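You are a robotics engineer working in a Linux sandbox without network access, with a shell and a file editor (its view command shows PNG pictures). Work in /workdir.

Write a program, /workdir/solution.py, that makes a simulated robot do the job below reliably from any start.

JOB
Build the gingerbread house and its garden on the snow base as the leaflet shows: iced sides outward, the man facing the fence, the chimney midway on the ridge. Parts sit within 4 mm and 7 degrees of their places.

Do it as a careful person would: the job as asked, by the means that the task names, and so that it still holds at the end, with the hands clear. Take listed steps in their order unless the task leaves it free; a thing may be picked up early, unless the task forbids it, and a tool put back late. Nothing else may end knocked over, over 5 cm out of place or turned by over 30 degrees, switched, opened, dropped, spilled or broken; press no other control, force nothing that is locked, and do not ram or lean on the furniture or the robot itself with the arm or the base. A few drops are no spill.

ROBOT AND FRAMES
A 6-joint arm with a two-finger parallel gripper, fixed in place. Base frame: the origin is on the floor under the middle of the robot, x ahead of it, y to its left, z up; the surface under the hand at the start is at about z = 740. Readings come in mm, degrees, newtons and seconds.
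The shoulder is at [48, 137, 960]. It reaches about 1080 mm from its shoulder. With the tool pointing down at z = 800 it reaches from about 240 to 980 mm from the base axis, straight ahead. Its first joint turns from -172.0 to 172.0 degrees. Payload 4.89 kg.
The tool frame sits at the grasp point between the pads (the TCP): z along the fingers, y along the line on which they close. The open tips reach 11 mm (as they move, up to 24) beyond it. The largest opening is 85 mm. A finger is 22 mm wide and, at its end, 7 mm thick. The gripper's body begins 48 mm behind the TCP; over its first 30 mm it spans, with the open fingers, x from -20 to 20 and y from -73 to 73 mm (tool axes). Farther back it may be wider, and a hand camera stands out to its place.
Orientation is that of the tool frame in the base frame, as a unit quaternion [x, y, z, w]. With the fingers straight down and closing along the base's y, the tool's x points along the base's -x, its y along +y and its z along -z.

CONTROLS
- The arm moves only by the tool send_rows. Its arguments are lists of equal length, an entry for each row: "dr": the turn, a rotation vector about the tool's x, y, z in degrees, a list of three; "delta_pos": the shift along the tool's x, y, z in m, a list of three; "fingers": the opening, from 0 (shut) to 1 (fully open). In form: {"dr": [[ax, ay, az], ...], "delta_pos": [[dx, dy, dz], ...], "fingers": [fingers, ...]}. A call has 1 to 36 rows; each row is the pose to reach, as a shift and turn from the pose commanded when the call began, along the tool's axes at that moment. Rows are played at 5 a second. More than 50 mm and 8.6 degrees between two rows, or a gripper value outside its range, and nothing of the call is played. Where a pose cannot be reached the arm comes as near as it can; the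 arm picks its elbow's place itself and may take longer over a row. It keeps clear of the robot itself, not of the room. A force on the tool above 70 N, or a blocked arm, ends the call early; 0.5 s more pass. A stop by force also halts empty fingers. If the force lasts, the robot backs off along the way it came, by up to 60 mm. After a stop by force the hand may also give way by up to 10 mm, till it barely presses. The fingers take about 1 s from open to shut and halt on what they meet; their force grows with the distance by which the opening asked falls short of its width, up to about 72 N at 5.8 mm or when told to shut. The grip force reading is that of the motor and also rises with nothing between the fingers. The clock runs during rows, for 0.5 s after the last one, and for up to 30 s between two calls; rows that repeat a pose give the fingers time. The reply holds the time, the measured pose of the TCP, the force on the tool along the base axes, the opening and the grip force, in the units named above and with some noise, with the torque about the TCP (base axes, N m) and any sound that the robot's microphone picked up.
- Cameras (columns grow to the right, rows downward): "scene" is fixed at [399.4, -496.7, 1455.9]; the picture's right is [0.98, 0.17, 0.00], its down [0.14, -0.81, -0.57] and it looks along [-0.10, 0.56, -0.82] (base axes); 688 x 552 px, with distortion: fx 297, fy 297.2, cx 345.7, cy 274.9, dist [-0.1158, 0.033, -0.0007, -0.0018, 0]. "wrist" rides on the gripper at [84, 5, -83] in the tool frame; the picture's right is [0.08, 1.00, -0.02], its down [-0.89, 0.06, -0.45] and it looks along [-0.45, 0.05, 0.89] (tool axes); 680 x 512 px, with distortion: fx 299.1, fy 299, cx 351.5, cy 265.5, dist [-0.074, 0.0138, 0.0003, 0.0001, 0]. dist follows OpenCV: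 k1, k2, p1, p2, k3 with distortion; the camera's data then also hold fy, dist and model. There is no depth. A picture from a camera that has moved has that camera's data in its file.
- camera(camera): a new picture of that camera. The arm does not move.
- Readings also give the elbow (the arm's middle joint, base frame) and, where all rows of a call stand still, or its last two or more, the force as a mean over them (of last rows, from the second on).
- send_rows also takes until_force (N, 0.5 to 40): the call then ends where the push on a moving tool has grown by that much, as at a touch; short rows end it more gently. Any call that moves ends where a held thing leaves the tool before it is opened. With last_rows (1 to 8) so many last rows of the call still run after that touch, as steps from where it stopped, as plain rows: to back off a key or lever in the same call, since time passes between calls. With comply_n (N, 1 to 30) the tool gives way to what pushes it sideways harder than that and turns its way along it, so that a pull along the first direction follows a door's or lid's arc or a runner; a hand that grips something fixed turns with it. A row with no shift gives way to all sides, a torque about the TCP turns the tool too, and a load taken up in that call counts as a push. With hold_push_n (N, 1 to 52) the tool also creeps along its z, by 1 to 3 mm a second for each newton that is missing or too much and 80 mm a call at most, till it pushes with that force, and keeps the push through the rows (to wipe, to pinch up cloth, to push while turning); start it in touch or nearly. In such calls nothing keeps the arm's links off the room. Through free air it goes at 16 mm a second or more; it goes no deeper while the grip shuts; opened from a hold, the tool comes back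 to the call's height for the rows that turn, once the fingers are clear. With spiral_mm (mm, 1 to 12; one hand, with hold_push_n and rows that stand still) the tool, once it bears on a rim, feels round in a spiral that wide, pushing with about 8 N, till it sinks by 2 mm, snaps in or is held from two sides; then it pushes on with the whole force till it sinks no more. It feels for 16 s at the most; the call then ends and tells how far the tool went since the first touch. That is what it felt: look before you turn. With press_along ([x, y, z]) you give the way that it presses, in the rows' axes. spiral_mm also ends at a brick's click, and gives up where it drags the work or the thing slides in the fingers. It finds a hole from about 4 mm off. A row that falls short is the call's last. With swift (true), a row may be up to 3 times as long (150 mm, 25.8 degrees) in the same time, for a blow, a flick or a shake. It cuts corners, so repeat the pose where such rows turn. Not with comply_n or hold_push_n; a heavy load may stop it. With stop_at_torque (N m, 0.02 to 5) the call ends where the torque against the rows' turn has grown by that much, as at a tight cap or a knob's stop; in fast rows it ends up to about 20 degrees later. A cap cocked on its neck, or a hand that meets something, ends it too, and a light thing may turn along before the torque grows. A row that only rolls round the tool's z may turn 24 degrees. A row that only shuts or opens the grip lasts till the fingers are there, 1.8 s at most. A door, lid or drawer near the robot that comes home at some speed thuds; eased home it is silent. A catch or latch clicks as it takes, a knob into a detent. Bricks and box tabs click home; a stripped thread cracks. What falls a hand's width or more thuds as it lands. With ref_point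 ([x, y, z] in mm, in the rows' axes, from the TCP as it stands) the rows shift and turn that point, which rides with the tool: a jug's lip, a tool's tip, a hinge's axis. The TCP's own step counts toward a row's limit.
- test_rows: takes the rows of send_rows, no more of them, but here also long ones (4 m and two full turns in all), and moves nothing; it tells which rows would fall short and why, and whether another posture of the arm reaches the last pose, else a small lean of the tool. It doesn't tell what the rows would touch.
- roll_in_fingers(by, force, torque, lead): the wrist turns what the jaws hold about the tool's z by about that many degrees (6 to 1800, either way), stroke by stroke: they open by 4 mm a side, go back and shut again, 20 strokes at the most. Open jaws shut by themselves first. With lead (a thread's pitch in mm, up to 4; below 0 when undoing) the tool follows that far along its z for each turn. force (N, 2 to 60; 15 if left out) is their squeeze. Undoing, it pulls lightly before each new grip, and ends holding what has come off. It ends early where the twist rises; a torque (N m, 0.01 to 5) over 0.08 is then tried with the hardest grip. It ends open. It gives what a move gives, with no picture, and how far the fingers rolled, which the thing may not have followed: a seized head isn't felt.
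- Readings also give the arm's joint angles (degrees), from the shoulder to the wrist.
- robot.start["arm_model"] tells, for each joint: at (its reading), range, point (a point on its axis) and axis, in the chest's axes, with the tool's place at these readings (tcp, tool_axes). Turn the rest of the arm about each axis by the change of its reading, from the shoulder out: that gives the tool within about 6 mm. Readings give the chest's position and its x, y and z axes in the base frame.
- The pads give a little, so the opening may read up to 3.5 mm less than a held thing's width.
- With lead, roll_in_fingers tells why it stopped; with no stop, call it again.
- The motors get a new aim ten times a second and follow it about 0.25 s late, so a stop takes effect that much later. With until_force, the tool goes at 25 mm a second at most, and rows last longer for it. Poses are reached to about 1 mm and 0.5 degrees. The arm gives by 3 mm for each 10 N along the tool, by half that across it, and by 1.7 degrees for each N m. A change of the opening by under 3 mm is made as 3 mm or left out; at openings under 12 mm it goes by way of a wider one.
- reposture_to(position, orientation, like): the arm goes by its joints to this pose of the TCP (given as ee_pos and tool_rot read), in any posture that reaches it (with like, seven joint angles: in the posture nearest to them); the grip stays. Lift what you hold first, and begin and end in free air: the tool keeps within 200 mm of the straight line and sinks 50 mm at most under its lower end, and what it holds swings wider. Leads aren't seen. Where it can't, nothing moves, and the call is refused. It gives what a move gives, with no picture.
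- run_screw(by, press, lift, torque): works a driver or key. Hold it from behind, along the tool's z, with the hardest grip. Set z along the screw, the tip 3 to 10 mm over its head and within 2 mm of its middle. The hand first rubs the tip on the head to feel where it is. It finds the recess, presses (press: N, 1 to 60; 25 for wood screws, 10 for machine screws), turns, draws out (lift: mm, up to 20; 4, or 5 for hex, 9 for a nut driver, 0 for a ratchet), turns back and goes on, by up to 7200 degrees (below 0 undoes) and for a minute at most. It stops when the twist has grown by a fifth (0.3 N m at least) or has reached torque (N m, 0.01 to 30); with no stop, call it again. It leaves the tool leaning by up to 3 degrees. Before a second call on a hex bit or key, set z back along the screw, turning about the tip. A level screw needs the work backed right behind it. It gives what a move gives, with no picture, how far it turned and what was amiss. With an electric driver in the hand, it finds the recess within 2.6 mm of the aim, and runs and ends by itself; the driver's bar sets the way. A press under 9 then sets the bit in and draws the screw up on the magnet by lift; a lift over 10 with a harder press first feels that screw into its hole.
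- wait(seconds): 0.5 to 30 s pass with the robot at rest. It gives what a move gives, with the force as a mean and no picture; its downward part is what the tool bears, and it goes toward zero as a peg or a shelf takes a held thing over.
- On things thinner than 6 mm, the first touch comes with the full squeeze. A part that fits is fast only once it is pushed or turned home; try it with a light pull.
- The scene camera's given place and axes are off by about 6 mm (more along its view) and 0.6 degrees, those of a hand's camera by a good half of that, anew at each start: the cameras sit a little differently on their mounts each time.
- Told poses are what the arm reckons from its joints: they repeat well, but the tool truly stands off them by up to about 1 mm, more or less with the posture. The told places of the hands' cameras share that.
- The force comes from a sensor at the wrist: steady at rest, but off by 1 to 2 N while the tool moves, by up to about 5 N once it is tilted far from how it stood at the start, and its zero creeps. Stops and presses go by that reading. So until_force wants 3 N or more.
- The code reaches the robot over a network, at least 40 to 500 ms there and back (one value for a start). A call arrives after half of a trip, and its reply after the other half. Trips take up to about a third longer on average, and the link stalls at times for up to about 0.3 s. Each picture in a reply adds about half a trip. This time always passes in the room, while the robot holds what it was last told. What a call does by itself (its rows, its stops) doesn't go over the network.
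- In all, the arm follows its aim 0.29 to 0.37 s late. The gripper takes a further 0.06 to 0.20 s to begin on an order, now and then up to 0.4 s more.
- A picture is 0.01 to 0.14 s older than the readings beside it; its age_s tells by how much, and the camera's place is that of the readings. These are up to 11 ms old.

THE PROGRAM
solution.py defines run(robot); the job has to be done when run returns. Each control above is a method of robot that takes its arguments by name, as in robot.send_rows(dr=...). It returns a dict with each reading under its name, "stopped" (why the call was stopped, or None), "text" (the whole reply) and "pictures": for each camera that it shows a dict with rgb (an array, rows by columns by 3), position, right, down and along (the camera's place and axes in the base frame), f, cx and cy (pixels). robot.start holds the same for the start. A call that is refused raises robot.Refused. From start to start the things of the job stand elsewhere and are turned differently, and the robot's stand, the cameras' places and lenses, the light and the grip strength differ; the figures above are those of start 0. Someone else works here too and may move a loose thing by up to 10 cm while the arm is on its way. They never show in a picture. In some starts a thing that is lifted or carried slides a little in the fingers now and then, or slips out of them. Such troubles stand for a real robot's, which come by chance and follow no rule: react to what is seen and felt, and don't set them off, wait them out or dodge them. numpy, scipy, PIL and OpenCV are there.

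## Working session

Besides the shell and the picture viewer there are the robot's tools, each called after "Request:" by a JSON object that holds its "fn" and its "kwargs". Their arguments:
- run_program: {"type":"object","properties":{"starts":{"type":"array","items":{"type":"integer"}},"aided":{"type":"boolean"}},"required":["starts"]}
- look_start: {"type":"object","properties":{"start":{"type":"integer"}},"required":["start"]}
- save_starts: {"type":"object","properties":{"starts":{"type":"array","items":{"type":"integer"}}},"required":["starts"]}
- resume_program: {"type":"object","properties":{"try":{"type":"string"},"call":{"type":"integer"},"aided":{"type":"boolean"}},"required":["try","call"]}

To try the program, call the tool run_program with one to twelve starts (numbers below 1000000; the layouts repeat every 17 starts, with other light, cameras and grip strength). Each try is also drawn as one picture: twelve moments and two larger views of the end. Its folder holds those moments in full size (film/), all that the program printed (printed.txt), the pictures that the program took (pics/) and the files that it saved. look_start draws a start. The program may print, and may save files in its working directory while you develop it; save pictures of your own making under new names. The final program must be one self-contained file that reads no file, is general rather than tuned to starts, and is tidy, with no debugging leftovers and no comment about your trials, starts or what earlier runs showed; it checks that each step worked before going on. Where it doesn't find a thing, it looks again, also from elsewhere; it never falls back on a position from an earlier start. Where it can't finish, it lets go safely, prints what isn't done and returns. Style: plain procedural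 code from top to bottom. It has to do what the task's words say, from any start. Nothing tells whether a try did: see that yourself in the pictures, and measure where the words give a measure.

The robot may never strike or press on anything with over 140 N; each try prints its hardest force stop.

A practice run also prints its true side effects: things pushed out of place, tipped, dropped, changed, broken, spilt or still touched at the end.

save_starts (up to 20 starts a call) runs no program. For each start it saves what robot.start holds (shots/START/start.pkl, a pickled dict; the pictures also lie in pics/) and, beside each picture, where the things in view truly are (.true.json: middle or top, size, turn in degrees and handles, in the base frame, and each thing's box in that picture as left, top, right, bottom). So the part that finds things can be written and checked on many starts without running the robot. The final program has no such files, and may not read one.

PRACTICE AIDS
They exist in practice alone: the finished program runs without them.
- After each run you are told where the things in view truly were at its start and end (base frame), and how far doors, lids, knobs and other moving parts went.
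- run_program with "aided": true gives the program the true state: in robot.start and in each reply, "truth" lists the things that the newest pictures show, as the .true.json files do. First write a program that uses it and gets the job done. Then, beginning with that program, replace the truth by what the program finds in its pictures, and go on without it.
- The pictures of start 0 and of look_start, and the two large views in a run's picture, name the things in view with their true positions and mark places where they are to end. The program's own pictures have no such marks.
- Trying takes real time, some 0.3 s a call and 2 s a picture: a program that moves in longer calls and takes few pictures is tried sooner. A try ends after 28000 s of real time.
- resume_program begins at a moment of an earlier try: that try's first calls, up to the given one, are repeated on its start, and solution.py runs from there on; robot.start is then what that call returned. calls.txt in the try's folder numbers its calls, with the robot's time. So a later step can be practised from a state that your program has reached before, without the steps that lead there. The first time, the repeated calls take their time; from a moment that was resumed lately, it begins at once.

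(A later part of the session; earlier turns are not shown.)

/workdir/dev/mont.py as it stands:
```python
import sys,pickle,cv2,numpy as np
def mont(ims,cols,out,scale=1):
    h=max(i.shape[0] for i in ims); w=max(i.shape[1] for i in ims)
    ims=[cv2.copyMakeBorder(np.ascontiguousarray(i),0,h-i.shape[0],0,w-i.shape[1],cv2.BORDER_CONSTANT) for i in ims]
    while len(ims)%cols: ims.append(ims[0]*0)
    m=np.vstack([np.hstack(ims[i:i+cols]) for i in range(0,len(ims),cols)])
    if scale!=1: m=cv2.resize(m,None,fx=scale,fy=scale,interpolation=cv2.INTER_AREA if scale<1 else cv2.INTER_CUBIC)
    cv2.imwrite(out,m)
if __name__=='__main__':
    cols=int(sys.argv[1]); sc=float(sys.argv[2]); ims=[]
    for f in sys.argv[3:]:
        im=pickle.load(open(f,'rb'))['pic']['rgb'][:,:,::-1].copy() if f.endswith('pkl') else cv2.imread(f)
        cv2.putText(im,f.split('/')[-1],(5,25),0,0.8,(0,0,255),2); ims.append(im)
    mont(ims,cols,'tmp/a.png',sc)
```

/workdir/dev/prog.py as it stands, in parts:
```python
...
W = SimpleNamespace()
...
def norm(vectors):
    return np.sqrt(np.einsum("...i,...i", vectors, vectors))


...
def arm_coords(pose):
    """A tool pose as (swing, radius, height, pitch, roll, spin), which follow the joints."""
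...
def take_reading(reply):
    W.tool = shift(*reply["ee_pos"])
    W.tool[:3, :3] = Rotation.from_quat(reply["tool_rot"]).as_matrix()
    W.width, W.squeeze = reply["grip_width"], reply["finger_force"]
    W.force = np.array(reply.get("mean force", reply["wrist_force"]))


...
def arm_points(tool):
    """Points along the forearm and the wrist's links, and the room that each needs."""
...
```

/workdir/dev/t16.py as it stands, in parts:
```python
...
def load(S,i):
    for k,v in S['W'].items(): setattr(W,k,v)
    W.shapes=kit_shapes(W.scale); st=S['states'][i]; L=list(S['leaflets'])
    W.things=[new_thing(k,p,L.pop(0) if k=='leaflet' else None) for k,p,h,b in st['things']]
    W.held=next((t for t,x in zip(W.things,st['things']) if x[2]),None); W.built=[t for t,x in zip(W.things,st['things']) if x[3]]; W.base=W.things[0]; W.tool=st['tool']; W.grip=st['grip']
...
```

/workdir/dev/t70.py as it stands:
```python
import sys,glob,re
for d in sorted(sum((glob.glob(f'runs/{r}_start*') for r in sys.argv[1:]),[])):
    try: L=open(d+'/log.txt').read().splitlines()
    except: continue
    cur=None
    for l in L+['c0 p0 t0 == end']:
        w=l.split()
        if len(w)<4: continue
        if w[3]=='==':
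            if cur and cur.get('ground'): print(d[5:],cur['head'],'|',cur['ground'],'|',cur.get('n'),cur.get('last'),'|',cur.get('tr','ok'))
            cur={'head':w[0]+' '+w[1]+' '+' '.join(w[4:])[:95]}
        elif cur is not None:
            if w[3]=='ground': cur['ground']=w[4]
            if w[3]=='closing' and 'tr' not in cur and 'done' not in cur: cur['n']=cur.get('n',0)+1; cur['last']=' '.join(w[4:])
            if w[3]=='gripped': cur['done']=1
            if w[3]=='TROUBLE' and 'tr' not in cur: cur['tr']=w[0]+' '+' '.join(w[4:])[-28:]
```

```bash
cd /workdir; python3 dev/t70.py 054 | sort -k4,6 | cut -c10-200; awk '{c=substr($1,2)+0} c>=150&&c<=680&&/==|TROUBLE|FOUND|DRAG|REPLY|DROP|before|gripped|blocked/' runs/054_start299/log.txt | cut -c1-190
```

```text
299 c571 p181 PARK door gable None 11.03 40.36 [0.0 -1.0 0.0] [-0.2 0.1 26.7] [0.0 0.0 26.5] | -2.68 | 3 0.90 40.00 1.60 | ok
298 c665 p150 PARK lower tree figure rack 12.01 42.45 [0.0 -0.0 1.0] [-6.5 -44.6 -80.9] [43.9 10.1 -10.5] | -2.63 | 2 0.45 42.80 2.90 | ok
296 c195 p68 PARK side wall None 15.44 69.80 [1.0 0.0 0.0] [-27.0 11.7 21.4] [17.4 58.4 -69.8] | -3.86 | 5 1.80 68.40 2.60 | ok
296 c298 p105 PARK side wall wall rack 11.13 69.80 [-1.0 -0.0 -0.0] [16.5 42.5 113.6] [40.3 -21.9 24.0] | -3.16 | 5 1.80 66.90 6.50 | ok
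298 c184 p64 PARK side wall wall rack 11.06 66.04 [-1.0 -0.0 0.0] [29.2 7.3 -12.9] [23.2 -56.7 -117.5] | -3.66 | 4 1.35 65.20 2.00 | ok
299 c201 p64 PARK side wall None 15.56 66.48 [-0.5 -0.7 0.5] [-0.3 -0.2 75.2] [-2.5 -44.9 48.5] | -4.70 | 4 1.35 65.60 1.50 | ok
299 c260 p83 PARK side wall None 9.74 66.48 [-0.7 -0.7 0.0] [-27.1 13.4 24.5] [1.2 -15.0 85.4] | -4.49 | 5 1.80 64.40 7.00 | ok
299 c359 p118 PARK side wall None 14.48 66.48 [-0.5 -0.7 0.5] [0.3 -0.4 -102.8] [-21.6 40.5 13.6] | -4.50 | 4 1.35 65.60 1.70 | ok
299 c419 p137 PARK side wall None 13.75 66.48 [0.5 -0.7 0.5] [0.6 -0.3 31.6] [-20.6 40.9 -74.9] | -4.70 | 5 1.80 64.40 6.40 | c447 GIVEN UP side wall
300 c295 p97 PARK side wall wall rack 11.94 72.47 [-1.0 0.0 -0.0] [42.9 15.0 -15.5] [36.8 -28.3 -147.5] | -3.93 | 5 1.80 71.30 2.00 | ok
301 c191 p64 PARK side wall wall rack 11.19 67.12 [-1.0 0.0 -0.0] [-44.4 -8.0 -8.1] [40.2 -22.9 24.9] | -3.24 | 3 0.90 66.70 2.70 | ok
300 c137 p63 PARK window gable None 12.56 45.56 [0.0 0.0 1.0] [-44.3 -8.8 -9.0] [-6.2 -44.7 98.7] | -3.07 | 5 1.80 44.80 3.00 | ok
304 c114 p52 PARK window gable None 12.50 46.74 [0.0 0.0 1.0] [21.6 -21.4 -137.3] [-45.3 44.7 -145.2] | -2.39 | 4 1.35 46.40 3.60 | ok
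299 c503 p159 door gable 11.66 [-33.8 -5.0 22.6] [42.0 17.2 -18.5] [27.1 -37.5 -129.9] 40.36 | -2.27 | 3 0.90 39.60 2.60 | c524 PRESS 65 N
296 c433 p138 door gable 13.35 [33.8 -4.4 22.8] [36.6 -28.2 -147.5] [34.0 -31.5 37.9] 42.38 | -2.68 | 3 0.90 42.20 2.60 | ok
301 c347 p97 door gable 13.40 [-33.8 -4.9 22.6] [-0.6 -45.0 -89.2] [44.8 -3.9 3.5] 40.75 | -2.65 | 2 0.45 40.70 2.00 | c508 le did not go into its place
301 c514 p118 door gable 13.44 [33.8 -4.9 22.6] [38.0 -26.2 -150.6] [44.9 1.2 -1.6] 40.75 | -2.95 | 3 0.90 40.50 3.30 | ok
298 c341 p98 door gable 13.53 [33.8 -5.1 22.5] [-32.0 33.5 41.4] [44.7 4.4 -4.6] 40.09 | -2.62 | 2 0.45 40.00 2.00 | c514 le did not go into its place
298 c520 p119 door gable 13.58 [33.8 -5.1 22.5] [38.0 -26.1 -150.6] [44.8 4.0 -4.2] 40.09 | -2.72 | 2 0.45 40.00 2.80 | ok
299 c595 p184 door gable 16.64 [33.8 -2.4 21.1] [25.0 -17.1 32.3] [41.3 -48.3 -139.6] 40.36 | 2.72 | 3 0.90 39.60 2.20 | c615 PRESS 661 N
299 c1133 p305 fence 10.24 [0.0 0.9 22.9] [-3.7 -44.9 -84.7] [23.8 -39.5 55.3] 60.78 | -2.54 | 4 1.35 60.40 3.10 | ok
301 c1107 p238 fence 10.35 [0.0 0.8 22.8] [-6.5 -44.6 -80.8] [44.8 4.0 -4.3] 61.36 | -1.92 | 3 0.90 60.70 3.70 | ok
298 c1143 p247 fence 10.56 [-0.0 -1.0 23.0] [-6.7 -44.6 -80.5] [44.5 7.5 -7.8] 60.38 | -2.25 | 3 0.90 59.90 2.40 | ok
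300 c966 p230 fence 9.59 [0.0 0.2 21.8] [-5.8 -44.7 -81.8] [44.9 -0.8 0.6] 66.26 | -2.96 | 4 1.35 65.90 2.90 | ok
296 c1060 p288 fence 9.79 [0.0 0.3 22.3] [-4.5 -44.8 -83.6] [30.6 -34.8 44.1] 63.81 | -2.82 | 3 0.90 63.10 2.10 | ok
299 c771 p215 lower tree 11.92 [0.0 5.2 30.3] [-3.6 -44.9 95.1] [36.3 -28.7 -146.8] 42.74 | -3.24 | 3 0.90 42.40 2.40 | ok
300 c545 p136 lower tree 16.23 [0.0 5.2 49.2] [-8.1 -44.4 -78.6] [44.7 5.1 -5.3] 33.75 | -2.61 | 2 0.45 33.60 2.50 | ok
296 c595 p169 lower tree 17.34 [0.0 5.6 49.0] [-5.4 -44.7 97.6] [-42.7 15.3 15.9] 32.50 | -2.90 | 1 0.00 32.70 2.60 | ok
301 c663 p148 lower tree 19.02 [-0.0 -6.0 48.7] [-6.7 -44.6 -80.5] [44.5 6.5 -6.9] 31.26 | -2.24 | 1 0.00 32.00 2.70 | ok
304 c960 p286 man 10.69 [-0.0 -5.1 24.5] [-37.1 39.1 40.4] [44.5 7.1 -7.3] 22.94 | -3.19 | 5 1.80 22.00 2.60 | ok
300 c805 p199 man 11.73 [-0.0 -5.3 24.4] [-8.3 -50.6 -78.6] [44.8 3.4 -3.7] 22.36 | -2.26 | 5 1.80 21.60 1.80 | ok
296 c888 p256 man 13.33 [-0.0 -5.7 24.1] [-3.2 -44.9 94.6] [34.2 -31.5 -142.4] 21.54 | -2.42 | 6 2.25 19.80 2.50 | ok
301 c942 p203 man 13.53 [-0.0 -6.1 23.8] [-5.4 -44.7 -82.3] [44.5 6.3 -6.7] 20.71 | -2.03 | 5 1.80 19.10 1.50 | ok
299 c978 p274 man 13.56 [-0.0 -6.2 23.8] [-3.8 -44.9 -84.6] [29.2 -36.0 46.4] 20.51 | -2.68 | 4 1.35 18.00 5.70 | ok
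298 c986 p216 man 14.51 [-0.0 -6.3 23.7] [42.3 17.2 162.0] [44.2 9.9 -10.2] 20.38 | -2.04 | 5 1.80 19.30 1.70 | ok
300 c716 p174 upper tree 12.00 [-0.0 -1.5 11.8] [1.5 -30.0 87.0] [-35.5 51.9 47.9] 46.59 | -3.32 | 2 0.45 46.80 2.20 | ok
299 c893 p249 upper tree 12.03 [-0.0 -2.5 11.2] [0.6 -30.0 -91.1] [-2.8 60.0 -93.3] 42.74 | -3.52 | 2 0.45 42.80 2.10 | ok
298 c893 p191 upper tree 12.13 [0.0 2.6 11.1] [0.5 -30.0 88.9] [-38.6 50.1 44.0] 42.45 | -2.92 | 2 0.45 42.80 3.10 | ok
296 c730 p207 upper tree 12.14 [0.0 4.6 12.8] [-1.5 -45.0 92.2] [11.2 44.0 105.6] 44.87 | -3.17 | 9 3.60 41.00 0.00 | c760 t get hold of the upper tree
296 c805 p231 upper tree 12.14 [-0.0 -4.6 12.8] [-1.2 -45.0 91.8] [11.2 44.0 105.6] 44.87 | -3.17 | 2 0.45 44.80 2.60 | ok
301 c854 p178 upper tree 12.14 [-0.0 -2.4 11.2] [1.0 -30.0 88.0] [-35.3 51.9 48.1] 43.15 | -2.83 | 2 0.45 42.30 7.30 | ok
c160 p47 t345 gripped 6.65 6.40 3.70 [0.0 -0.2 -0.7 -0.1 -0.1 -0.1]
c197 p62 t432 FOUND side wall 0.60 [720.8 255.9 739.7 -78.8 51.7 -51.7] T[-0.0 0.7 -0.3]/0
c201 p64 t440 == PARK side wall None 15.56 66.48 [-0.5 -0.7 0.5] [-0.3 -0.2 75.2] [-2.5 -44.9 48.5]
c206 p66 t452 before T[0.4 0.7 0.5]/0
c219 p66 t475 gripped 66.48 65.60 1.50 [0.1 -0.1 1.0 -0.1 0.2 0.2]
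c256 p81 t559 FOUND side wall 0.56 [774.1 296.3 739.7 -22.2 -115.3 115.3] T[0.5 0.7 0.7]/0
c260 p83 t565 == PARK side wall None 9.74 66.48 [-0.7 -0.7 0.0] [-27.1 13.4 24.5] [1.2 -15.0 85.4]
c265 p85 t586 before T[1.1 0.7 0.2]/0
c280 p85 t612 gripped 66.48 64.40 7.00 [-0.5 0.1 -0.2 -0.2 0.0 0.1]
c317 p100 t697 FOUND side wall 0.56 [790.1 279.5 739.7 -57.8 -84.7 84.7] T[0.0 0.7 1.2]/0
c321 p102 t705 DRAG side wall [0.0 0.0 -160.4] -20.00 0.00
c355 p116 t798 FOUND side wall 0.56 [790.1 279.5 739.7 -57.8 -84.7 84.7] T[0.1 0.7 1.2]/0
c359 p118 t806 == PARK side wall None 14.48 66.48 [-0.5 -0.7 0.5] [0.3 -0.4 -102.8] [-21.6 40.5 13.6]
c364 p120 t818 before T[-1.1 0.7 0.9]/0
c377 p120 t841 gripped 66.48 65.60 1.70 [0.1 -0.0 0.9 -0.0 -0.3 0.2]
c415 p135 t938 FOUND side wall 0.58 [761.7 314.3 739.7 -21.3 -115.9 115.9] T[-0.2 0.7 0.1]/0
c419 p137 t947 == PARK side wall None 13.75 66.48 [0.5 -0.7 0.5] [0.6 -0.3 31.6] [-20.6 40.9 -74.9]
c424 p139 t960 before T[-0.6 0.7 -0.3]/0
c439 p139 t985 gripped 66.48 64.40 6.40 [0.1 -0.1 0.0 -0.1 0.0 0.1]
c447 p140 t1004 TROUBLE GIVEN UP side wall
c447 p140 t1004 DROP lay door gable True
c452 p142 t1015 before T[-0.8 -0.0 0.3]/-0
c462 p142 t1032 gripped 6.65 6.40 4.20 [-0.1 0.0 -0.8 0.1 -0.2 -0.0]
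c499 p157 t1124 FOUND door gable 0.59 [793.4 288.2 745.6 -54.7 -89.2 89.9] T[-0.9 -0.5 0.2]/-0
c503 p159 t1136 == door gable 11.66 [-33.8 -5.0 22.6] [42.0 17.2 -18.5] [27.1 -37.5 -129.9] 40.36
c508 p161 t1147 before T[-0.8 -0.9 1.0]/0
c519 p161 t1166 gripped 40.36 39.60 2.60 [0.6 -0.7 -0.4 -0.1 -0.3 -0.0]
c524 p162 t1180 TROUBLE PRESS 65 N
c524 p162 t1180 REPLY stopped in row 5: the arm was blocked (forearm on something outside);  {'the forearm leant on something, up to 68 N': ''} [-0.6 0.1 -5.6]
c525 p162 t1182 REPLY stopped in row 1: the arm was blocked (forearm on something outside);  {'the forearm leant on something, up to 29 N': ''} [-0.4 -0.2 -5.5]
c526 p162 t1186 TROUBLE PRESS 72 N
c526 p162 t1186 REPLY stopped in row 18: the arm was blocked (forearm on something outside); {'the forearm leant on something, up to 75 N': ''} [-0.2 -0.1 -5.1]
c527 p162 t1187 REPLY  {'the forearm leant on something, up to 33 N': ''} [-0.3 -0.2 -5.0]
c527 p162 t1187 TROUBLE something is in the way of the door gable
c528 p162 t1196 REPLY  {'the forearm leant on something, up to 42 N': ''} [0.5 -0.1 -0.6]
c534 p163 t1209 == door gable 16.65 [33.8 -2.4 21.1] [25.0 -17.1 32.3] [41.3 -48.4 -139.6] 40.36
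c538 p165 t1215 TROUBLE the door gable is not where it was
c567 p179 t1290 FOUND door gable 0.60 [802.7 257.2 745.7 -77.4 -55.3 55.7] T[0.1 -0.4 -0.5]/-0
c571 p181 t1302 == PARK door gable None 11.03 40.36 [0.0 -1.0 0.0] [-0.2 0.1 26.7] [0.0 0.0 26.5]
c576 p183 t1312 before T[0.1 -0.4 0.5]/1
c587 p183 t1331 gripped 40.36 40.00 1.60 [-0.2 0.1 0.5 0.1 -0.1 -0.0]
c595 p184 t1347 == door gable 16.64 [33.8 -2.4 21.1] [25.0 -17.1 32.3] [41.3 -48.3 -139.6] 40.36
c599 p186 t1352 before T[-1.6 -6.3 2.4]/0
c610 p186 t1369 gripped 40.36 39.60 2.20 [-2.5 -0.2 -4.0 0.1 0.0 -0.1]
c615 p187 t1383 TROUBLE PRESS 661 N
c615 p187 t1383 REPLY stopped in row 4: the arm was blocked (forearm on something outside);  {'out of reach, approached as far as the arm can': "row 4 (row 4: the arm would meet the robot's 
c616 p187 t1385 REPLY stopped in row 2: the arm was blocked (forearm on something outside);  {'out of reach, approached as far as the arm can': "row 2 (row 2: the arm would meet the robot's 
c617 p187 t1389 REPLY stopped in row 13: the arm was blocked (forearm on something outside); {'the forearm leant on something, up to 81 N': ''} [-0.7 0.2 -5.8]
c618 p187 t1390 REPLY  {'out of reach, approached as far as the arm can': "row 1 (row 1: the arm would meet the robot's body; short by 5.0 mm and 3.0 degrees)"} [-0.9 0.0 -6.0]
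c618 p187 t1390 TROUBLE something is in the way of the door gable
c619 p187 t1400 TROUBLE the arm was stopped on its way
c619 p187 t1400 TROUBLE GIVEN UP door gable
c625 p188 t1415 == lower tree 1.72 [0.0 0.0 36.2] [-0.2 0.2 100.8] [0.0 0.1 134.4] 5.70
c630 p190 t1425 before T[-0.4 -0.4 1.1]/-0
c652 p190 t1461 gripped 5.70 5.60 5.00 [-0.2 0.3 -0.3 0.2 -0.2 0.3]
c676 p194 t1513 DROP lay lower tree True
```

```bash
cd /workdir && cat dev/p6_travel.py | sed -n 95,269p
```

```text
def glide(target, step=15.0, **options):
    return follow(line(W.aim, target, step), **options)


def set_fingers(opening):
    opening = float(np.clip(opening, 0, OPEN))
    if abs(opening - W.opening) > 0.5:
        W.opening = opening
        follow([W.aim] * 3)


# ---------------------------------------------------------------- looking

def hand_at(pose):
    return new_thing("hand", pose, hand_shape(round(W.width))[:-1])


def take_picture():
    if W.held:
        W.held.pose = W.tool @ inv(W.grip)
    W.picture = as_picture(W.robot.camera(camera="wrist")["pictures"]["wrist"], hand_at(W.tool))
    return W.picture


def view_of(point, distance, pitch, roll, spin):
    """Arm coordinates from which the hand's camera sees a point past the fingers."""
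    spot = apply(W.mount, distance * unit(np.array([0, -0.15, 1])))
    coords = np.array([bearing(point), 600, 900, pitch, roll, spin], float)
    for _ in range(8):
        miss = apply(turn(z=-coords[0]), point - apply(arm_pose(coords), spot))
        coords[:3] += atand(miss[1], norm((point - SHOULDER)[:2])), miss[0], miss[2]
    return coords


def is_roomy(pose):
    """Whether the arm reaches a pose with ample room, however far the fingers are open."""
    return reachable(pose) and all(clearance(pose, opening, surroundings(), load_points()) >= room
                                   for opening, room in ((OPEN, ROOMY), (45, 15), (10, 15)))


def roomy_pose(coords):
    """The nearest pose, inward and upward, at which the hand has ample room; or None."""
    for back in range(0, 161, 20):
        pose = arm_pose(within_reach(np.add(coords, [0, -0.6 * back, back, 0, 0, 0])))
        if is_roomy(pose):
            return pose
    return None


def pictures_from(views, opening=OPEN):
    """Go to each of some arm coordinates, or as near as there is room, and take a picture."""
    pictures = []
    for pose in map(roomy_pose, views):
        if pose is not None:
            travel(pose)
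            if not W.held:
                set_fingers(opening)
            pictures.append(take_picture())
    return pictures


def second_view(pose, thing):
    """Arm coordinates near a pose from which a thing shows well, and at a wide angle to the view from there."""
    middle, points = middle_of(thing), apply(thing.pose, edge_points(thing.shape)[::7])
    first, spin = unit((pose @ W.mount)[:3, 3] - middle), arm_coords(pose)[5]

    def merit(view):
        tool = roomy_pose(view)
        if tool is None:
            return 0.0
        picture = SimpleNamespace(**{**vars(W.picture), "told": tool @ W.mount, "hand": hand_at(tool)})
        way = picture.told[:3, 3] - middle
        shown = in_sight(picture, points, None, without(W.things, [thing])).mean()
        return min(0.5, norm(np.cross(unit(way), first))) * shown / max(norm(way), 200)

    return max([arm_coords(pose @ shift(-10, side, -25)) for side in (-85, 85)]
               + [view_of(middle, 200, *lean, spin) for lean in ((0, -20), (0, 20), (25, 0), (-20, 0))], key=merit)


def clouds_from(views, baseline):
    """Take a pair of pictures from each view. Returns each left picture with its depth points and their colours."""
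    clouds = []
    for view in views:
        for first in pictures_from([view]):
            beside = {side: shift(*side * baseline * first.told[:3, 0]) @ W.aim for side in (1, -1)}
            side = max(beside, key=lambda side: room_at(beside[side]) * reachable(beside[side]))
            travel(arm_pose(within_reach(arm_coords(beside[side]))))
            left, right = (first, take_picture())[::side]
            clouds.append((left, *depth_points(left, right)))
    return clouds


def map_the_table(clouds, known):
    """Start from a few known things, and take all else that the depth points show for obstacles."""
    W.things, W.heights = known + find_leaflets(clouds), height_map(clouds)
    update_clutter()


def look_at(point, distance=230, count=2):
    spin = float(np.clip(arm_coords(W.tool)[5], -150, 150))
    leans = [(5, -12), (5, 12), (25, 0), (-15, 0)][:count]
    return pictures_from([view_of(point, distance, pitch, roll, spin) for pitch, roll in leans])


# ---------------------------------------------------------------- the survey

# The arcs from which the table is scanned, as radius and swings; then distance, pitch, roll and spin for the base.
SCANS = ((430, (-65, -38, -11, 16)), (750, (28, 10, -8, -26, -44, -62)))
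BASE_VIEWS = ((300, 0, 0, 0), (280, 22, 0, 0), (250, 0, -20, 80), (250, 15, 0, 160),
              (250, -20, 0, 0), (250, 0, 20, -80), (250, 0, 0, -160))


def best_plate(pictures):
    plates = [plate for picture in pictures for plate in white_plates(picture)]
    return max(plates, key=lambda plate: plate[0])[1:] if plates else None


def find_base():
    """Scan the table, find the base and set the camera right by it."""
    plate = best_plate([as_picture(W.robot.camera(camera="scene")["pictures"]["scene"])])
    middle, clouds = bearing((plate[0] if plate else W.tool)[:3, 3]), []
    for aside in (0, 50, -50):
        for radius, swings in SCANS:
            clouds += clouds_from([(middle + aside + swing, radius, W.table + 330, 0, 0, 0) for swing in swings], 40)
            map_the_table(clouds, [])
        W.overview = [cloud[0] for cloud in clouds]
        plate = best_plate(W.overview)
        if plate:
            pose, scale = plate
            pictures = W.overview + pictures_from([view_of(apply(pose, (0, 0, 40)), *view) for view in BASE_VIEWS])
            fits = [calibrate(pose @ turn(z=half_turn), scale, pictures) for half_turn in (0, 180)]
            share, pose, scale, seat = max(fits, key=lambda fit: fit[0])
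            if share > 0.58:
                W.mount_error, W.scale, W.table, W.shapes = seat, scale, pose[2, 3], kit_shapes(scale)
                W.base = new_thing("base", pose)
                W.white = measure_white(pictures)
                map_the_table(clouds, [W.base])
                return pictures
    raise Trouble("the snow base was not found")


def find(kind, pictures):
    """A further thing of that kind, as its group, or None. Doubtful places get a close look."""
    fits = candidates(kind, pictures)
    scores = [fit[0] for fit in fits] + [0, 0]
    note("find", kind, scores[:3], fits[0][1][0].pose[:3, 3] if fits else "")  # DEV
    if scores[0] > 0.33 and scores[0] - scores[1] > 0.27:
        return fits[0][1]
    closer = []
    for score, group in fits[:3]:
        if score > max(0.12, scores[0] - 0.27):
            spot = apply(group[0].pose, np.multiply(SPOTS[kind][2], W.scale))
            views = look_at(spot, 200 + SPOTS[kind][1], 3)
            closer += [fit_at(kind, rest, spot[:2], views) for rest in likely_poses(kind)]
    score, group = max(closer, key=lambda fit: fit[0], default=(0, None))
    note("closer", [fit[0] for fit in closer])  # DEV
    return group if score > 0.35 else None


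def find_all(kinds, pictures):
    """Add things of these kinds to the known ones, looking from elsewhere if need be. True if all are found."""
    missing = list(kinds)
    swings = bearing(W.base.pose[:3, 3]) + np.arange(-80, 51, 18)
    for further in ([], [(swing, 760, W.table + 260, 25, 0, 160) for swing in swings],
                    [(swing, 400, W.table + 260, -10, 0, 0) for swing in swings[::-1]]):
        if missing:
            pictures = pictures + pictures_from(further)
        for kind in list(missing):
            group = find(kind, pictures)
            if group:
                W.things += group
                missing.remove(kind)
                update_clutter()
    return not missing
```

```bash
cd /workdir; sed -n 1,95p dev/p6_travel.py; python3 - <<'E'
import pickle
S=pickle.load(open('/workdir/runs/054_start299/state.pkl','rb'))
for c,o,r in S['calls']:
    if 521<=c<=528 or 612<=c<=620: print(c,o,r['ee_pos'],r['joint angles'],r['elbow'],(r['stopped'] or '')[:75],{k:v for k,v in r.items() if k.startswith(('out of','the fore'))})
print(S['W']['table'])
E
```

```text
# ---------------------------------------------------------------- keeping clear

ROOMY = 25.0
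NO_LOAD = np.empty((0, 3))


def arm_points(tool):
    """Points along the forearm and the wrist's links, and the room that each needs."""
    coords = arm_coords(tool)
    end = forearm_end(coords)
    bend = np.clip((norm(end) ** 2 + UPPER_ARM ** 2 - FOREARM ** 2) / (2 * norm(end) * UPPER_ARM), -1, 1)
    rise = atand(end[1], end[0]) + np.degrees(np.arccos(bend))
    corners = apply(shift(*SHOULDER) @ turn(z=coords[0]), [
        (UPPER_ARM * cosd(rise), 0, UPPER_ARM * sind(rise)), (end[0], 0, end[1]), (end[0], WRIST_SIDE, end[1])])
    corners = np.r_[corners, apply(tool, [(0, 0, -HAND_LENGTH), (0, 0, -200)])]
    points = np.linspace(corners[:-1], corners[1:], 9).reshape(-1, 3)
    return points, np.where(norm(points - corners[1]) < 1, 88.0, 68.0)


def clearance(tool, width, things, load=NO_LOAD):
    """How far the arm, the hand and a load, as points in the tool's frame, stay from everything."""
    points, room = hand_points(round(width))
    links, link_room = arm_points(tool)
    points = np.r_[apply(tool, points), links, apply(tool, load)]
    room = np.r_[room, link_room, np.zeros(len(load))]
    height = points[:, 2] - room - W.table
    least = min(ROOMY, height.min(), max(3.0, (height - W.clutter[cells_of(points)]).min()))
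    for thing in things:
        near = norm(points - middle_of(thing)) < room + (thing.radius + max(least, 0))
        if near.any():
            least = min(least, (distance_to(thing, points[near]) - room[near]).min())
    return least


def surroundings():
    return without(W.things, [W.held])


def load_points():
    return apply(inv(W.grip), edge_points(W.held.shape)) if W.held else NO_LOAD


# ---------------------------------------------------------------- getting about

def sweep(start, end):
    """Poses that take the arm evenly from one set of arm coordinates to another."""
    for count in range(1, 300):
        poses = [arm_pose(within_reach(coords)) for coords in np.linspace(start, end, count + 1)]
        steps = (gap(a, b) for a, b in zip(poses, poses[1:]))
        if all(distance < 42 and angle < 8 for distance, angle in steps):
            return poses[1:] + poses[-1:]
    raise Trouble("there is no smooth way there")


def room_at(pose):
    return clearance(pose, max(W.width, W.opening), surroundings(), load_points())


def lead_out(pose):
    """Poses from this one to where the arm can rise freely: back along the tool, if need be."""
    ways = []
    for back in (0, 40, 80):
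        poses = [pose @ shift(z=-step) for step in range(0, back + 1, 20)]
        rising = [shift(z=rise) @ poses[-1] for rise in range(15, 151, 15)]
        if reachable(poses[-1]) or not back:
            ways.append((min(10, *map(room_at, poses + rising)) - back / 50, poses))
    return max(ways, key=lambda way: way[0])[1]


def travel(target):
    """Go to a pose in free air, over whatever is in the way or may have been put there."""
    leaving, arriving = lead_out(W.aim), lead_out(target)[::-1]
    start, end = arm_coords(leaving[-1]), arm_coords(arriving[0])
    tightest = min(map(room_at, leaving + arriving))
    lowest = max(start[2], end[2])
    if norm(W.aim[:2, 3] - target[:2, 3]) > 70:
        hanging = max(30, *(-(load_points() @ pose[2, :3]).min(initial=0) for pose in (W.aim, target)))
        lowest = max(lowest, W.table + 60 + hanging)
    ways = []
    for height in np.arange(lowest, max(lowest, W.table + 430) + 1, 30):
        corners = [start, *[np.r_[coords[:2], height, coords[3:]] for coords in (start, end)], end]
        legs = [sweep(a, b) if abs(a - b).max() > 0.1 else [] for a, b in zip(corners, corners[1:])]
        up, across, down = (min(map(room_at, leg), default=ROOMY) for leg in legs)
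        if min(up, across, down) > min(tightest - 1, 1.5):
            ways.append((min(across, 20) + min(up, down, 8), leaving[1:] + sum(legs, []) + arriving))
            if across >= (20 if len(legs[1]) > 3 else 0.8 * tightest):
                break
    if not ways:
        raise Trouble("there is no free way for the arm")
    if not follow(max(ways, key=lambda way: way[0])[1]):
        raise Trouble("the arm was stopped on its way")


521 {} [774.6, 242.5, 799.4] [3.0, 47.0, 0.0, 104.6, 193.4, 72.9, -18.6] [370.0, 23.0, 1250.1]  {}
522 {} [506.0, 372.4, 821.4] [41.2, 35.3, 0.0, 120.5, 182.0, 127.6, -129.2] [240.0, 167.0, 1306.9]  {}
524 {} [501.8, 372.5, 828.2] [48.0, 55.4, 0.0, 114.3, 223.6, 151.4, -145.0] [289.0, 264.9, 1201.0] stopped in row 5: the arm was blocked (forearm on something outside); the c {'the forearm leant on something, up to 68 N': ''}
525 {} [496.1, 374.1, 840.8] [48.9, 55.4, 0.0, 113.8, 225.9, 153.5, -147.1] [285.0, 268.0, 1201.0] stopped in row 1: the arm was blocked (forearm on something outside); the c {'the forearm leant on something, up to 29 N': ''}
526 {'until_force': 3.5} [495.8, 373.7, 830.8] [48.9, 57.2, 0.0, 113.0, 227.5, 153.6, -147.2] [290.2, 274.1, 1190.1] stopped in row 18: the arm was blocked (forearm on something outside); the  {'the forearm leant on something, up to 75 N': ''}
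527 {} [494.4, 374.7, 836.2] [49.3, 57.3, 0.0, 112.5, 228.4, 154.6, -149.1] [288.2, 275.8, 1190.0]  {'the forearm leant on something, up to 33 N': ''}
528 {} [766.3, 235.2, 830.3] [10.1, 40.7, 0.0, 86.4, 138.8, 96.1, 30.4] [332.0, 55.1, 1282.1]  {'the forearm leant on something, up to 42 N': ''}
612 {} [790.6, 297.2, 794.9] [17.5, 48.9, 0.0, 86.3, 160.7, 106.9, 32.4] [362.8, 102.9, 1239.0]  {}
613 {} [479.8, 312.5, 814.8] [41.9, 45.1, 0.0, 129.0, 214.9, 138.8, -138.8] [278.9, 206.2, 1260.0]  {}
615 {} [479.5, 311.1, 832.0] [44.3, 54.3, 0.0, 124.3, 236.7, 147.6, -151.8] [302.1, 245.9, 1208.1] stopped in row 4: the arm was blocked (forearm on something outside); the c {'out of reach, approached as far as the arm can': "row 4 (row 4: the arm would meet the robot's body; short by 2.0 mm and 4.0 degrees)", 'the forearm leant on something, up to 664 N': ''}
616 {} [476.4, 308.6, 853.5] [44.8, 54.4, 0.0, 123.7, 242.8, 149.3, -157.1] [300.0, 248.0, 1207.9] stopped in row 2: the arm was blocked (forearm on something outside); the c {'out of reach, approached as far as the arm can': "row 2 (row 2: the arm would meet the robot's body; short by 4.0 mm and 4.0 degrees)", 'the forearm leant on something, up to 305 N': ''}
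617 {'until_force': 3.5} [475.4, 309.7, 858.3] [45.1, 54.4, 0.0, 123.4, 243.9, 149.9, -158.1] [298.8, 250.3, 1207.0] stopped in row 13: the arm was blocked (forearm on something outside); the  {'the forearm leant on something, up to 81 N': ''}
618 {} [473.7, 311.1, 859.2] [45.6, 55.7, 0.0, 122.0, 246.8, 151.1, -160.9] [301.0, 256.1, 1198.7]  {'out of reach, approached as far as the arm can': "row 1 (row 1: the arm would meet the robot's body; short by 5.0 mm and 3.0 degrees)"}
619 {} [794.6, 293.2, 848.2] [13.2, 47.1, 0.0, 68.1, 119.2, 93.9, 31.4] [360.9, 78.2, 1248.9]  {}
620 {} [793.0, 294.6, 794.0] [13.5, 50.4, 0.0, 71.2, 126.5, 94.6, 31.7] [377.1, 83.0, 1231.1]  {}
736.4033587817252
```

```bash
cd /workdir; grep -E "^c(523|614) " runs/054_start299/log.txt | cut -c1-150; sed -n '/^def resting_poses/,/^def [a-z_]*(/p' dev/p*.py | head -30; grep -E "==|TROUBLE|FOUND|DRAG|DROP" runs/054_start304/log.txt | cut -c1-150 | sed -n 1,60p; cd dev; cat > t73.py <<'E'
from data import *
import glob
rows=[]
for d in sorted(glob.glob('/workdir/runs/05[14]_start*')+glob.glob('/workdir/runs/04[028]_start*')+glob.glob('/workdir/runs/03[2579]_start*')):
    try: S=pickle.load(open(d+'/state.pkl','rb'))
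    except Exception: continue
    low=(1e9,0); worst=0
    for c,o,r in S['calls']:
        take_reading(r); P,room=arm_points(W.tool); h=(P[:,2]-room).min()-S['W']['table']
        e=norm(P[0]-np.array(r['elbow'])); worst=max(worst,e)
        lean=[k for k in r if 'leant' in k]
        if lean: print(d[-12:],c,'h %.1f elbow err %.0f'%(h,e),arm_coords(W.tool)[3:],lean[0][-22:])
        elif h<low[0]: low=(h,c)
    rows.append((round(low[0],1),d[-12:],low[1],round(worst)))
print(sorted(rows)[:10], max(r[3] for r in rows), len(rows))
E
python3 t73.py
```

```text
c523 p162 t1176 in hand 39.60 2.50 T[-0.5 15.3 -5.1]/35
c523 p162 t1176 regrip 0.40 [-2.7 0.5 1.5 -0.3 -32.3 -2.3] T[0.4 -2.2 7.0]/3
c523 p162 t1176 check base 0.63 [-0.1 -0.6 0.3 -0.0 0.0 0.1]
c614 p187 t1380 in hand 39.60 2.00 T[0.3 4.8 -0.8]/17
c614 p187 t1380 regrip 0.35 [-1.9 0.4 0.3 -1.3 -23.1 0.6] T[-0.3 -9.9 6.1]/-6
c614 p187 t1380 check base 0.66 [-0.1 -1.0 -0.0 -0.0 -0.0 0.1]
def resting_poses(kind):
    """The ways in which a thing rests on the table, the handiest first. Lying, its top is toward -x."""
    face, back, side, other_side = (turn(y=-90) @ turn(z=angle) for angle in (90, 270, 0, 180))
    if kind == "pop":
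        tilts = [turn(y=-81.5)]
    elif kind in ("side wall", "chimney"):
        tilts = [np.eye(4), side, other_side, turn(y=180), face, back]
    elif kind == "roof" or kind in RACKED:
        tilts = [np.eye(4)]
    else:
        tilts = [np.eye(4), side] if is_round(kind) else [np.eye(4), face, back]
    return [on_table(kind, tilt) for tilt in tilts]


def likely_poses(kind):
def resting_poses(kind):
    """The ways in which a thing rests on the table, the handiest first. Lying, its top is toward -x."""
    face, back, side, other_side = (turn(y=-90) @ turn(z=angle) for angle in (90, 270, 0, 180))
    if kind == "pop":
        tilts = [turn(y=-81.5)]
    elif kind in ("side wall", "chimney"):
        tilts = [np.eye(4), side, other_side, turn(y=180), face, back]
    elif kind == "roof" or kind in RACKED:
        tilts = [np.eye(4)]
    else:
        tilts = [np.eye(4), side] if is_round(kind) else [np.eye(4), face, back]
    return [on_table(kind, tilt) for tilt in tilts]


def likely_poses(kind):
c64 p33 t134 DROP lay window gable True
c110 p50 t235 FOUND window gable 0.58 [552.0 248.2 748.3 -76.8 -56.0 56.0] T[-0.5 0.3 0.1]/0
c114 p52 t242 == PARK window gable None 12.50 46.74 [0.0 0.0 1.0] [21.6 -21.4 -137.3] [-45.3 44.7 -145.2]
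c140 p55 t290 == window gable 2.88 [0.0 0.0 79.0] [-0.0 0.0 -15.0] [-0.1 -0.1 -89.4] 7.44
c173 p61 t353 == side wall 2.97 [0.0 0.0 35.2] [0.1 -0.3 121.3] [-0.1 -0.1 4.6] 7.44
c208 p67 t418 DROP lay side wall True
c254 p84 t520 FOUND side wall 0.61 [493.7 280.4 748.3 -33.3 107.7 -107.7] T[-0.5 0.3 -0.1]/0
c258 p86 t529 DRAG side wall [0.0 0.0 -165.0] -20.00 0.00
c292 p100 t617 FOUND side wall 0.58 [478.3 282.2 748.3 -31.0 109.4 -109.4] T[-1.3 0.3 0.2]/0
c296 p102 t626 DRAG side wall [0.0 0.0 -165.4] -20.00 0.00
c330 p116 t715 FOUND side wall 0.62 [459.1 282.4 748.3 -31.9 108.7 -108.7] T[-0.6 0.3 0.5]/0
c334 p118 t724 DRAG side wall [0.0 0.0 -165.9] -20.00 0.00
c368 p132 t812 FOUND side wall 0.57 [443.7 282.6 748.3 -31.0 109.4 -109.4] T[-0.7 0.3 0.3]/0
c372 p134 t821 DRAG side wall [0.0 0.0 -166.4] 0.00 20.00
c406 p148 t908 FOUND side wall 0.62 [444.6 297.9 748.3 -29.7 110.3 -110.3] T[-0.8 0.3 0.1]/0
c410 p150 t916 DRAG side wall [0.0 0.0 -166.1] 0.00 20.00
c415 p150 t939 TROUBLE GIVEN UP side wall
c415 p150 t939 == door gable 6.50 [6.4 0.0 78.9] [15.7 42.6 -67.2] [-14.1 -43.3 110.0] 7.44
c450 p156 t1006 == lower tree 1.89 [0.0 0.0 41.1] [-1.1 -0.3 84.6] [-0.1 -0.1 98.8] 6.37
c484 p162 t1074 DROP lay lower tree True
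c530 p179 t1167 FOUND lower tree 0.58 [530.9 228.2 747.2 -77.5 -24.7 27.5] T[-0.5 -1.0 2.5]/-0
c530 p179 t1167 == lower tree 13.80 [0.0 6.8 51.4] [-5.4 -50.2 -81.6] [29.6 4.6 -8.3] 34.63
c599 p181 t1263 TROUBLE the fingers did not get hold of the lower tree
c628 p195 t1321 FOUND lower tree 0.58 [534.1 221.2 747.8 -79.7 -23.6 26.7] T[0.5 -0.7 2.1]/-1
c628 p195 t1321 == lower tree 13.88 [-0.0 -6.8 51.4] [-8.0 -51.7 -79.6] [29.6 4.6 -8.3] 34.63
c670 p202 t1393 == upper tree 4.23 [0.0 0.0 54.6] [-0.2 -0.1 -102.1] [-0.1 -0.1 8.7] 6.37
c696 p208 t1456 DROP lay upper tree True
c758 p233 t1579 FOUND upper tree 0.52 [527.9 227.9 745.9 -75.3 -22.5 26.8] T[-0.3 -0.7 2.2]/2
c758 p233 t1579 == upper tree 9.57 [0.0 5.0 31.9] [1.9 -32.7 87.8] [-20.0 41.1 60.9] 33.99
c827 p235 t1675 TROUBLE the fingers did not get hold of the upper tree
c872 p257 t1764 FOUND upper tree 0.51 [529.2 220.2 746.0 -77.2 -19.4 25.4] T[0.6 -0.4 2.0]/2
c872 p257 t1764 == upper tree 9.69 [0.0 5.0 31.9] [-1.6 -33.8 90.9] [-20.1 41.0 60.9] 33.99
c900 p263 t1828 DROP lay man True
c956 p284 t1958 FOUND man 0.50 [494.3 279.1 758.2 -32.4 118.2 -104.2] T[-0.6 0.1 -0.4]/-0
c960 p286 t1968 == man 10.69 [-0.0 -5.1 24.5] [-37.1 39.1 40.4] [44.5 7.1 -7.3] 22.94
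c1005 p293 t2044 == fence 1.09 [0.0 0.0 10.1] [0.1 -0.1 -6.4] [-0.0 -0.1 6.1] 67.99
c1055 p300 t2124 DROP lay fence True
c1121 p317 t2252 FOUND fence 0.57 [517.3 240.4 747.7 -70.5 -18.1 25.0] T[0.4 -0.1 -0.0]/1
c1121 p317 t2252 == fence 4.42 [0.0 3.6 20.4] [-5.6 -41.8 -81.8] [29.9 2.9 -5.2] 67.99
c1139 p320 t2284 TROUBLE the fence slipped out
c1174 p334 t2351 FOUND fence 0.54 [522.0 233.9 747.3 -73.5 -18.5 25.4] T[0.1 -0.6 0.5]/1
c1174 p334 t2351 == fence 5.26 [-0.0 -5.1 21.5] [-0.8 -30.0 -89.8] [44.8 4.8 -5.0] 67.99
c1196 p337 t2388 TROUBLE the fence slipped out
c1247 p359 t2488 FOUND fence 0.53 [525.0 229.8 747.7 -78.2 -19.2 24.8] T[0.0 -1.1 0.2]/-2
c1247 p359 t2488 == fence 6.42 [-0.0 -5.1 21.5] [-2.4 -34.7 -87.6] [44.8 4.8 -4.9] 67.99
c1256 p361 t2505 TROUBLE the fence did not come up
c1308 p383 t2610 FOUND fence 0.51 [527.5 225.6 747.7 -77.9 -20.3 25.3] T[0.2 -1.0 0.6]/-1
c1308 p383 t2610 == fence 6.16 [0.0 5.1 21.5] [-0.9 -34.7 -89.5] [44.8 4.8 -4.9] 67.99
c1317 p385 t2628 TROUBLE the fence did not come up
c1352 p399 t2695 FOUND fence 0.53 [530.2 222.5 747.4 -77.6 -20.8 25.5] T[0.2 -1.4 -0.2]/-0
c1352 p399 t2695 == fence 6.16 [0.0 5.1 21.5] [0.1 -34.5 -90.7] [44.8 4.7 -4.9] 67.99
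032_start221 919 h -8.6 elbow err 7 [ 60.7  -11.12   5.95]  something, up to 78 N
054_start299 524 h -9.4 elbow err 7 [  54.12  -61.44 -145.23]  something, up to 68 N
054_start299 525 h -7.7 elbow err 7 [  56.63  -63.48 -147.1 ]  something, up to 29 N
054_start299 526 h -19.7 elbow err 7 [  57.43  -63.5  -147.2 ]  something, up to 75 N
054_start299 527 h -20.0 elbow err 7 [  58.91  -64.48 -149.34]  something, up to 33 N
054_start299 528 h 220.7 elbow err 7 [11.6  -6.12 30.32]  something, up to 42 N
054_start299 615 h -8.3 elbow err 7 [  57.95  -57.6  -151.62] something, up to 664 N
054_start299 616 h -8.5 elbow err 7 [  64.7   -59.3  -157.06] something, up to 305 N
054_start299 617 h -8.4 elbow err 8 [  66.07  -59.99 -158.1 ]  something, up to 81 N
[(np.float64(-16.4), '054_start299', 618, 8), (np.float64(-14.0), '039_start262', 813, 8), (np.float64(-8.5), '032_start221', 920, 8), (np.float64(-3.2), '032_start235', 298, 8), (np.float64(0.9), '035_start245', 239, 8), (np.float64(4.1), '035_start243', 416, 8), (np.float64(5.5), '039_start260', 251, 8), (np.float64(6.7), '035_start240', 183, 8), (np.float64(6.9), '051_start298', 989, 8), (np.float64(11.3), '040_start272', 764, 8)] 12 71
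```

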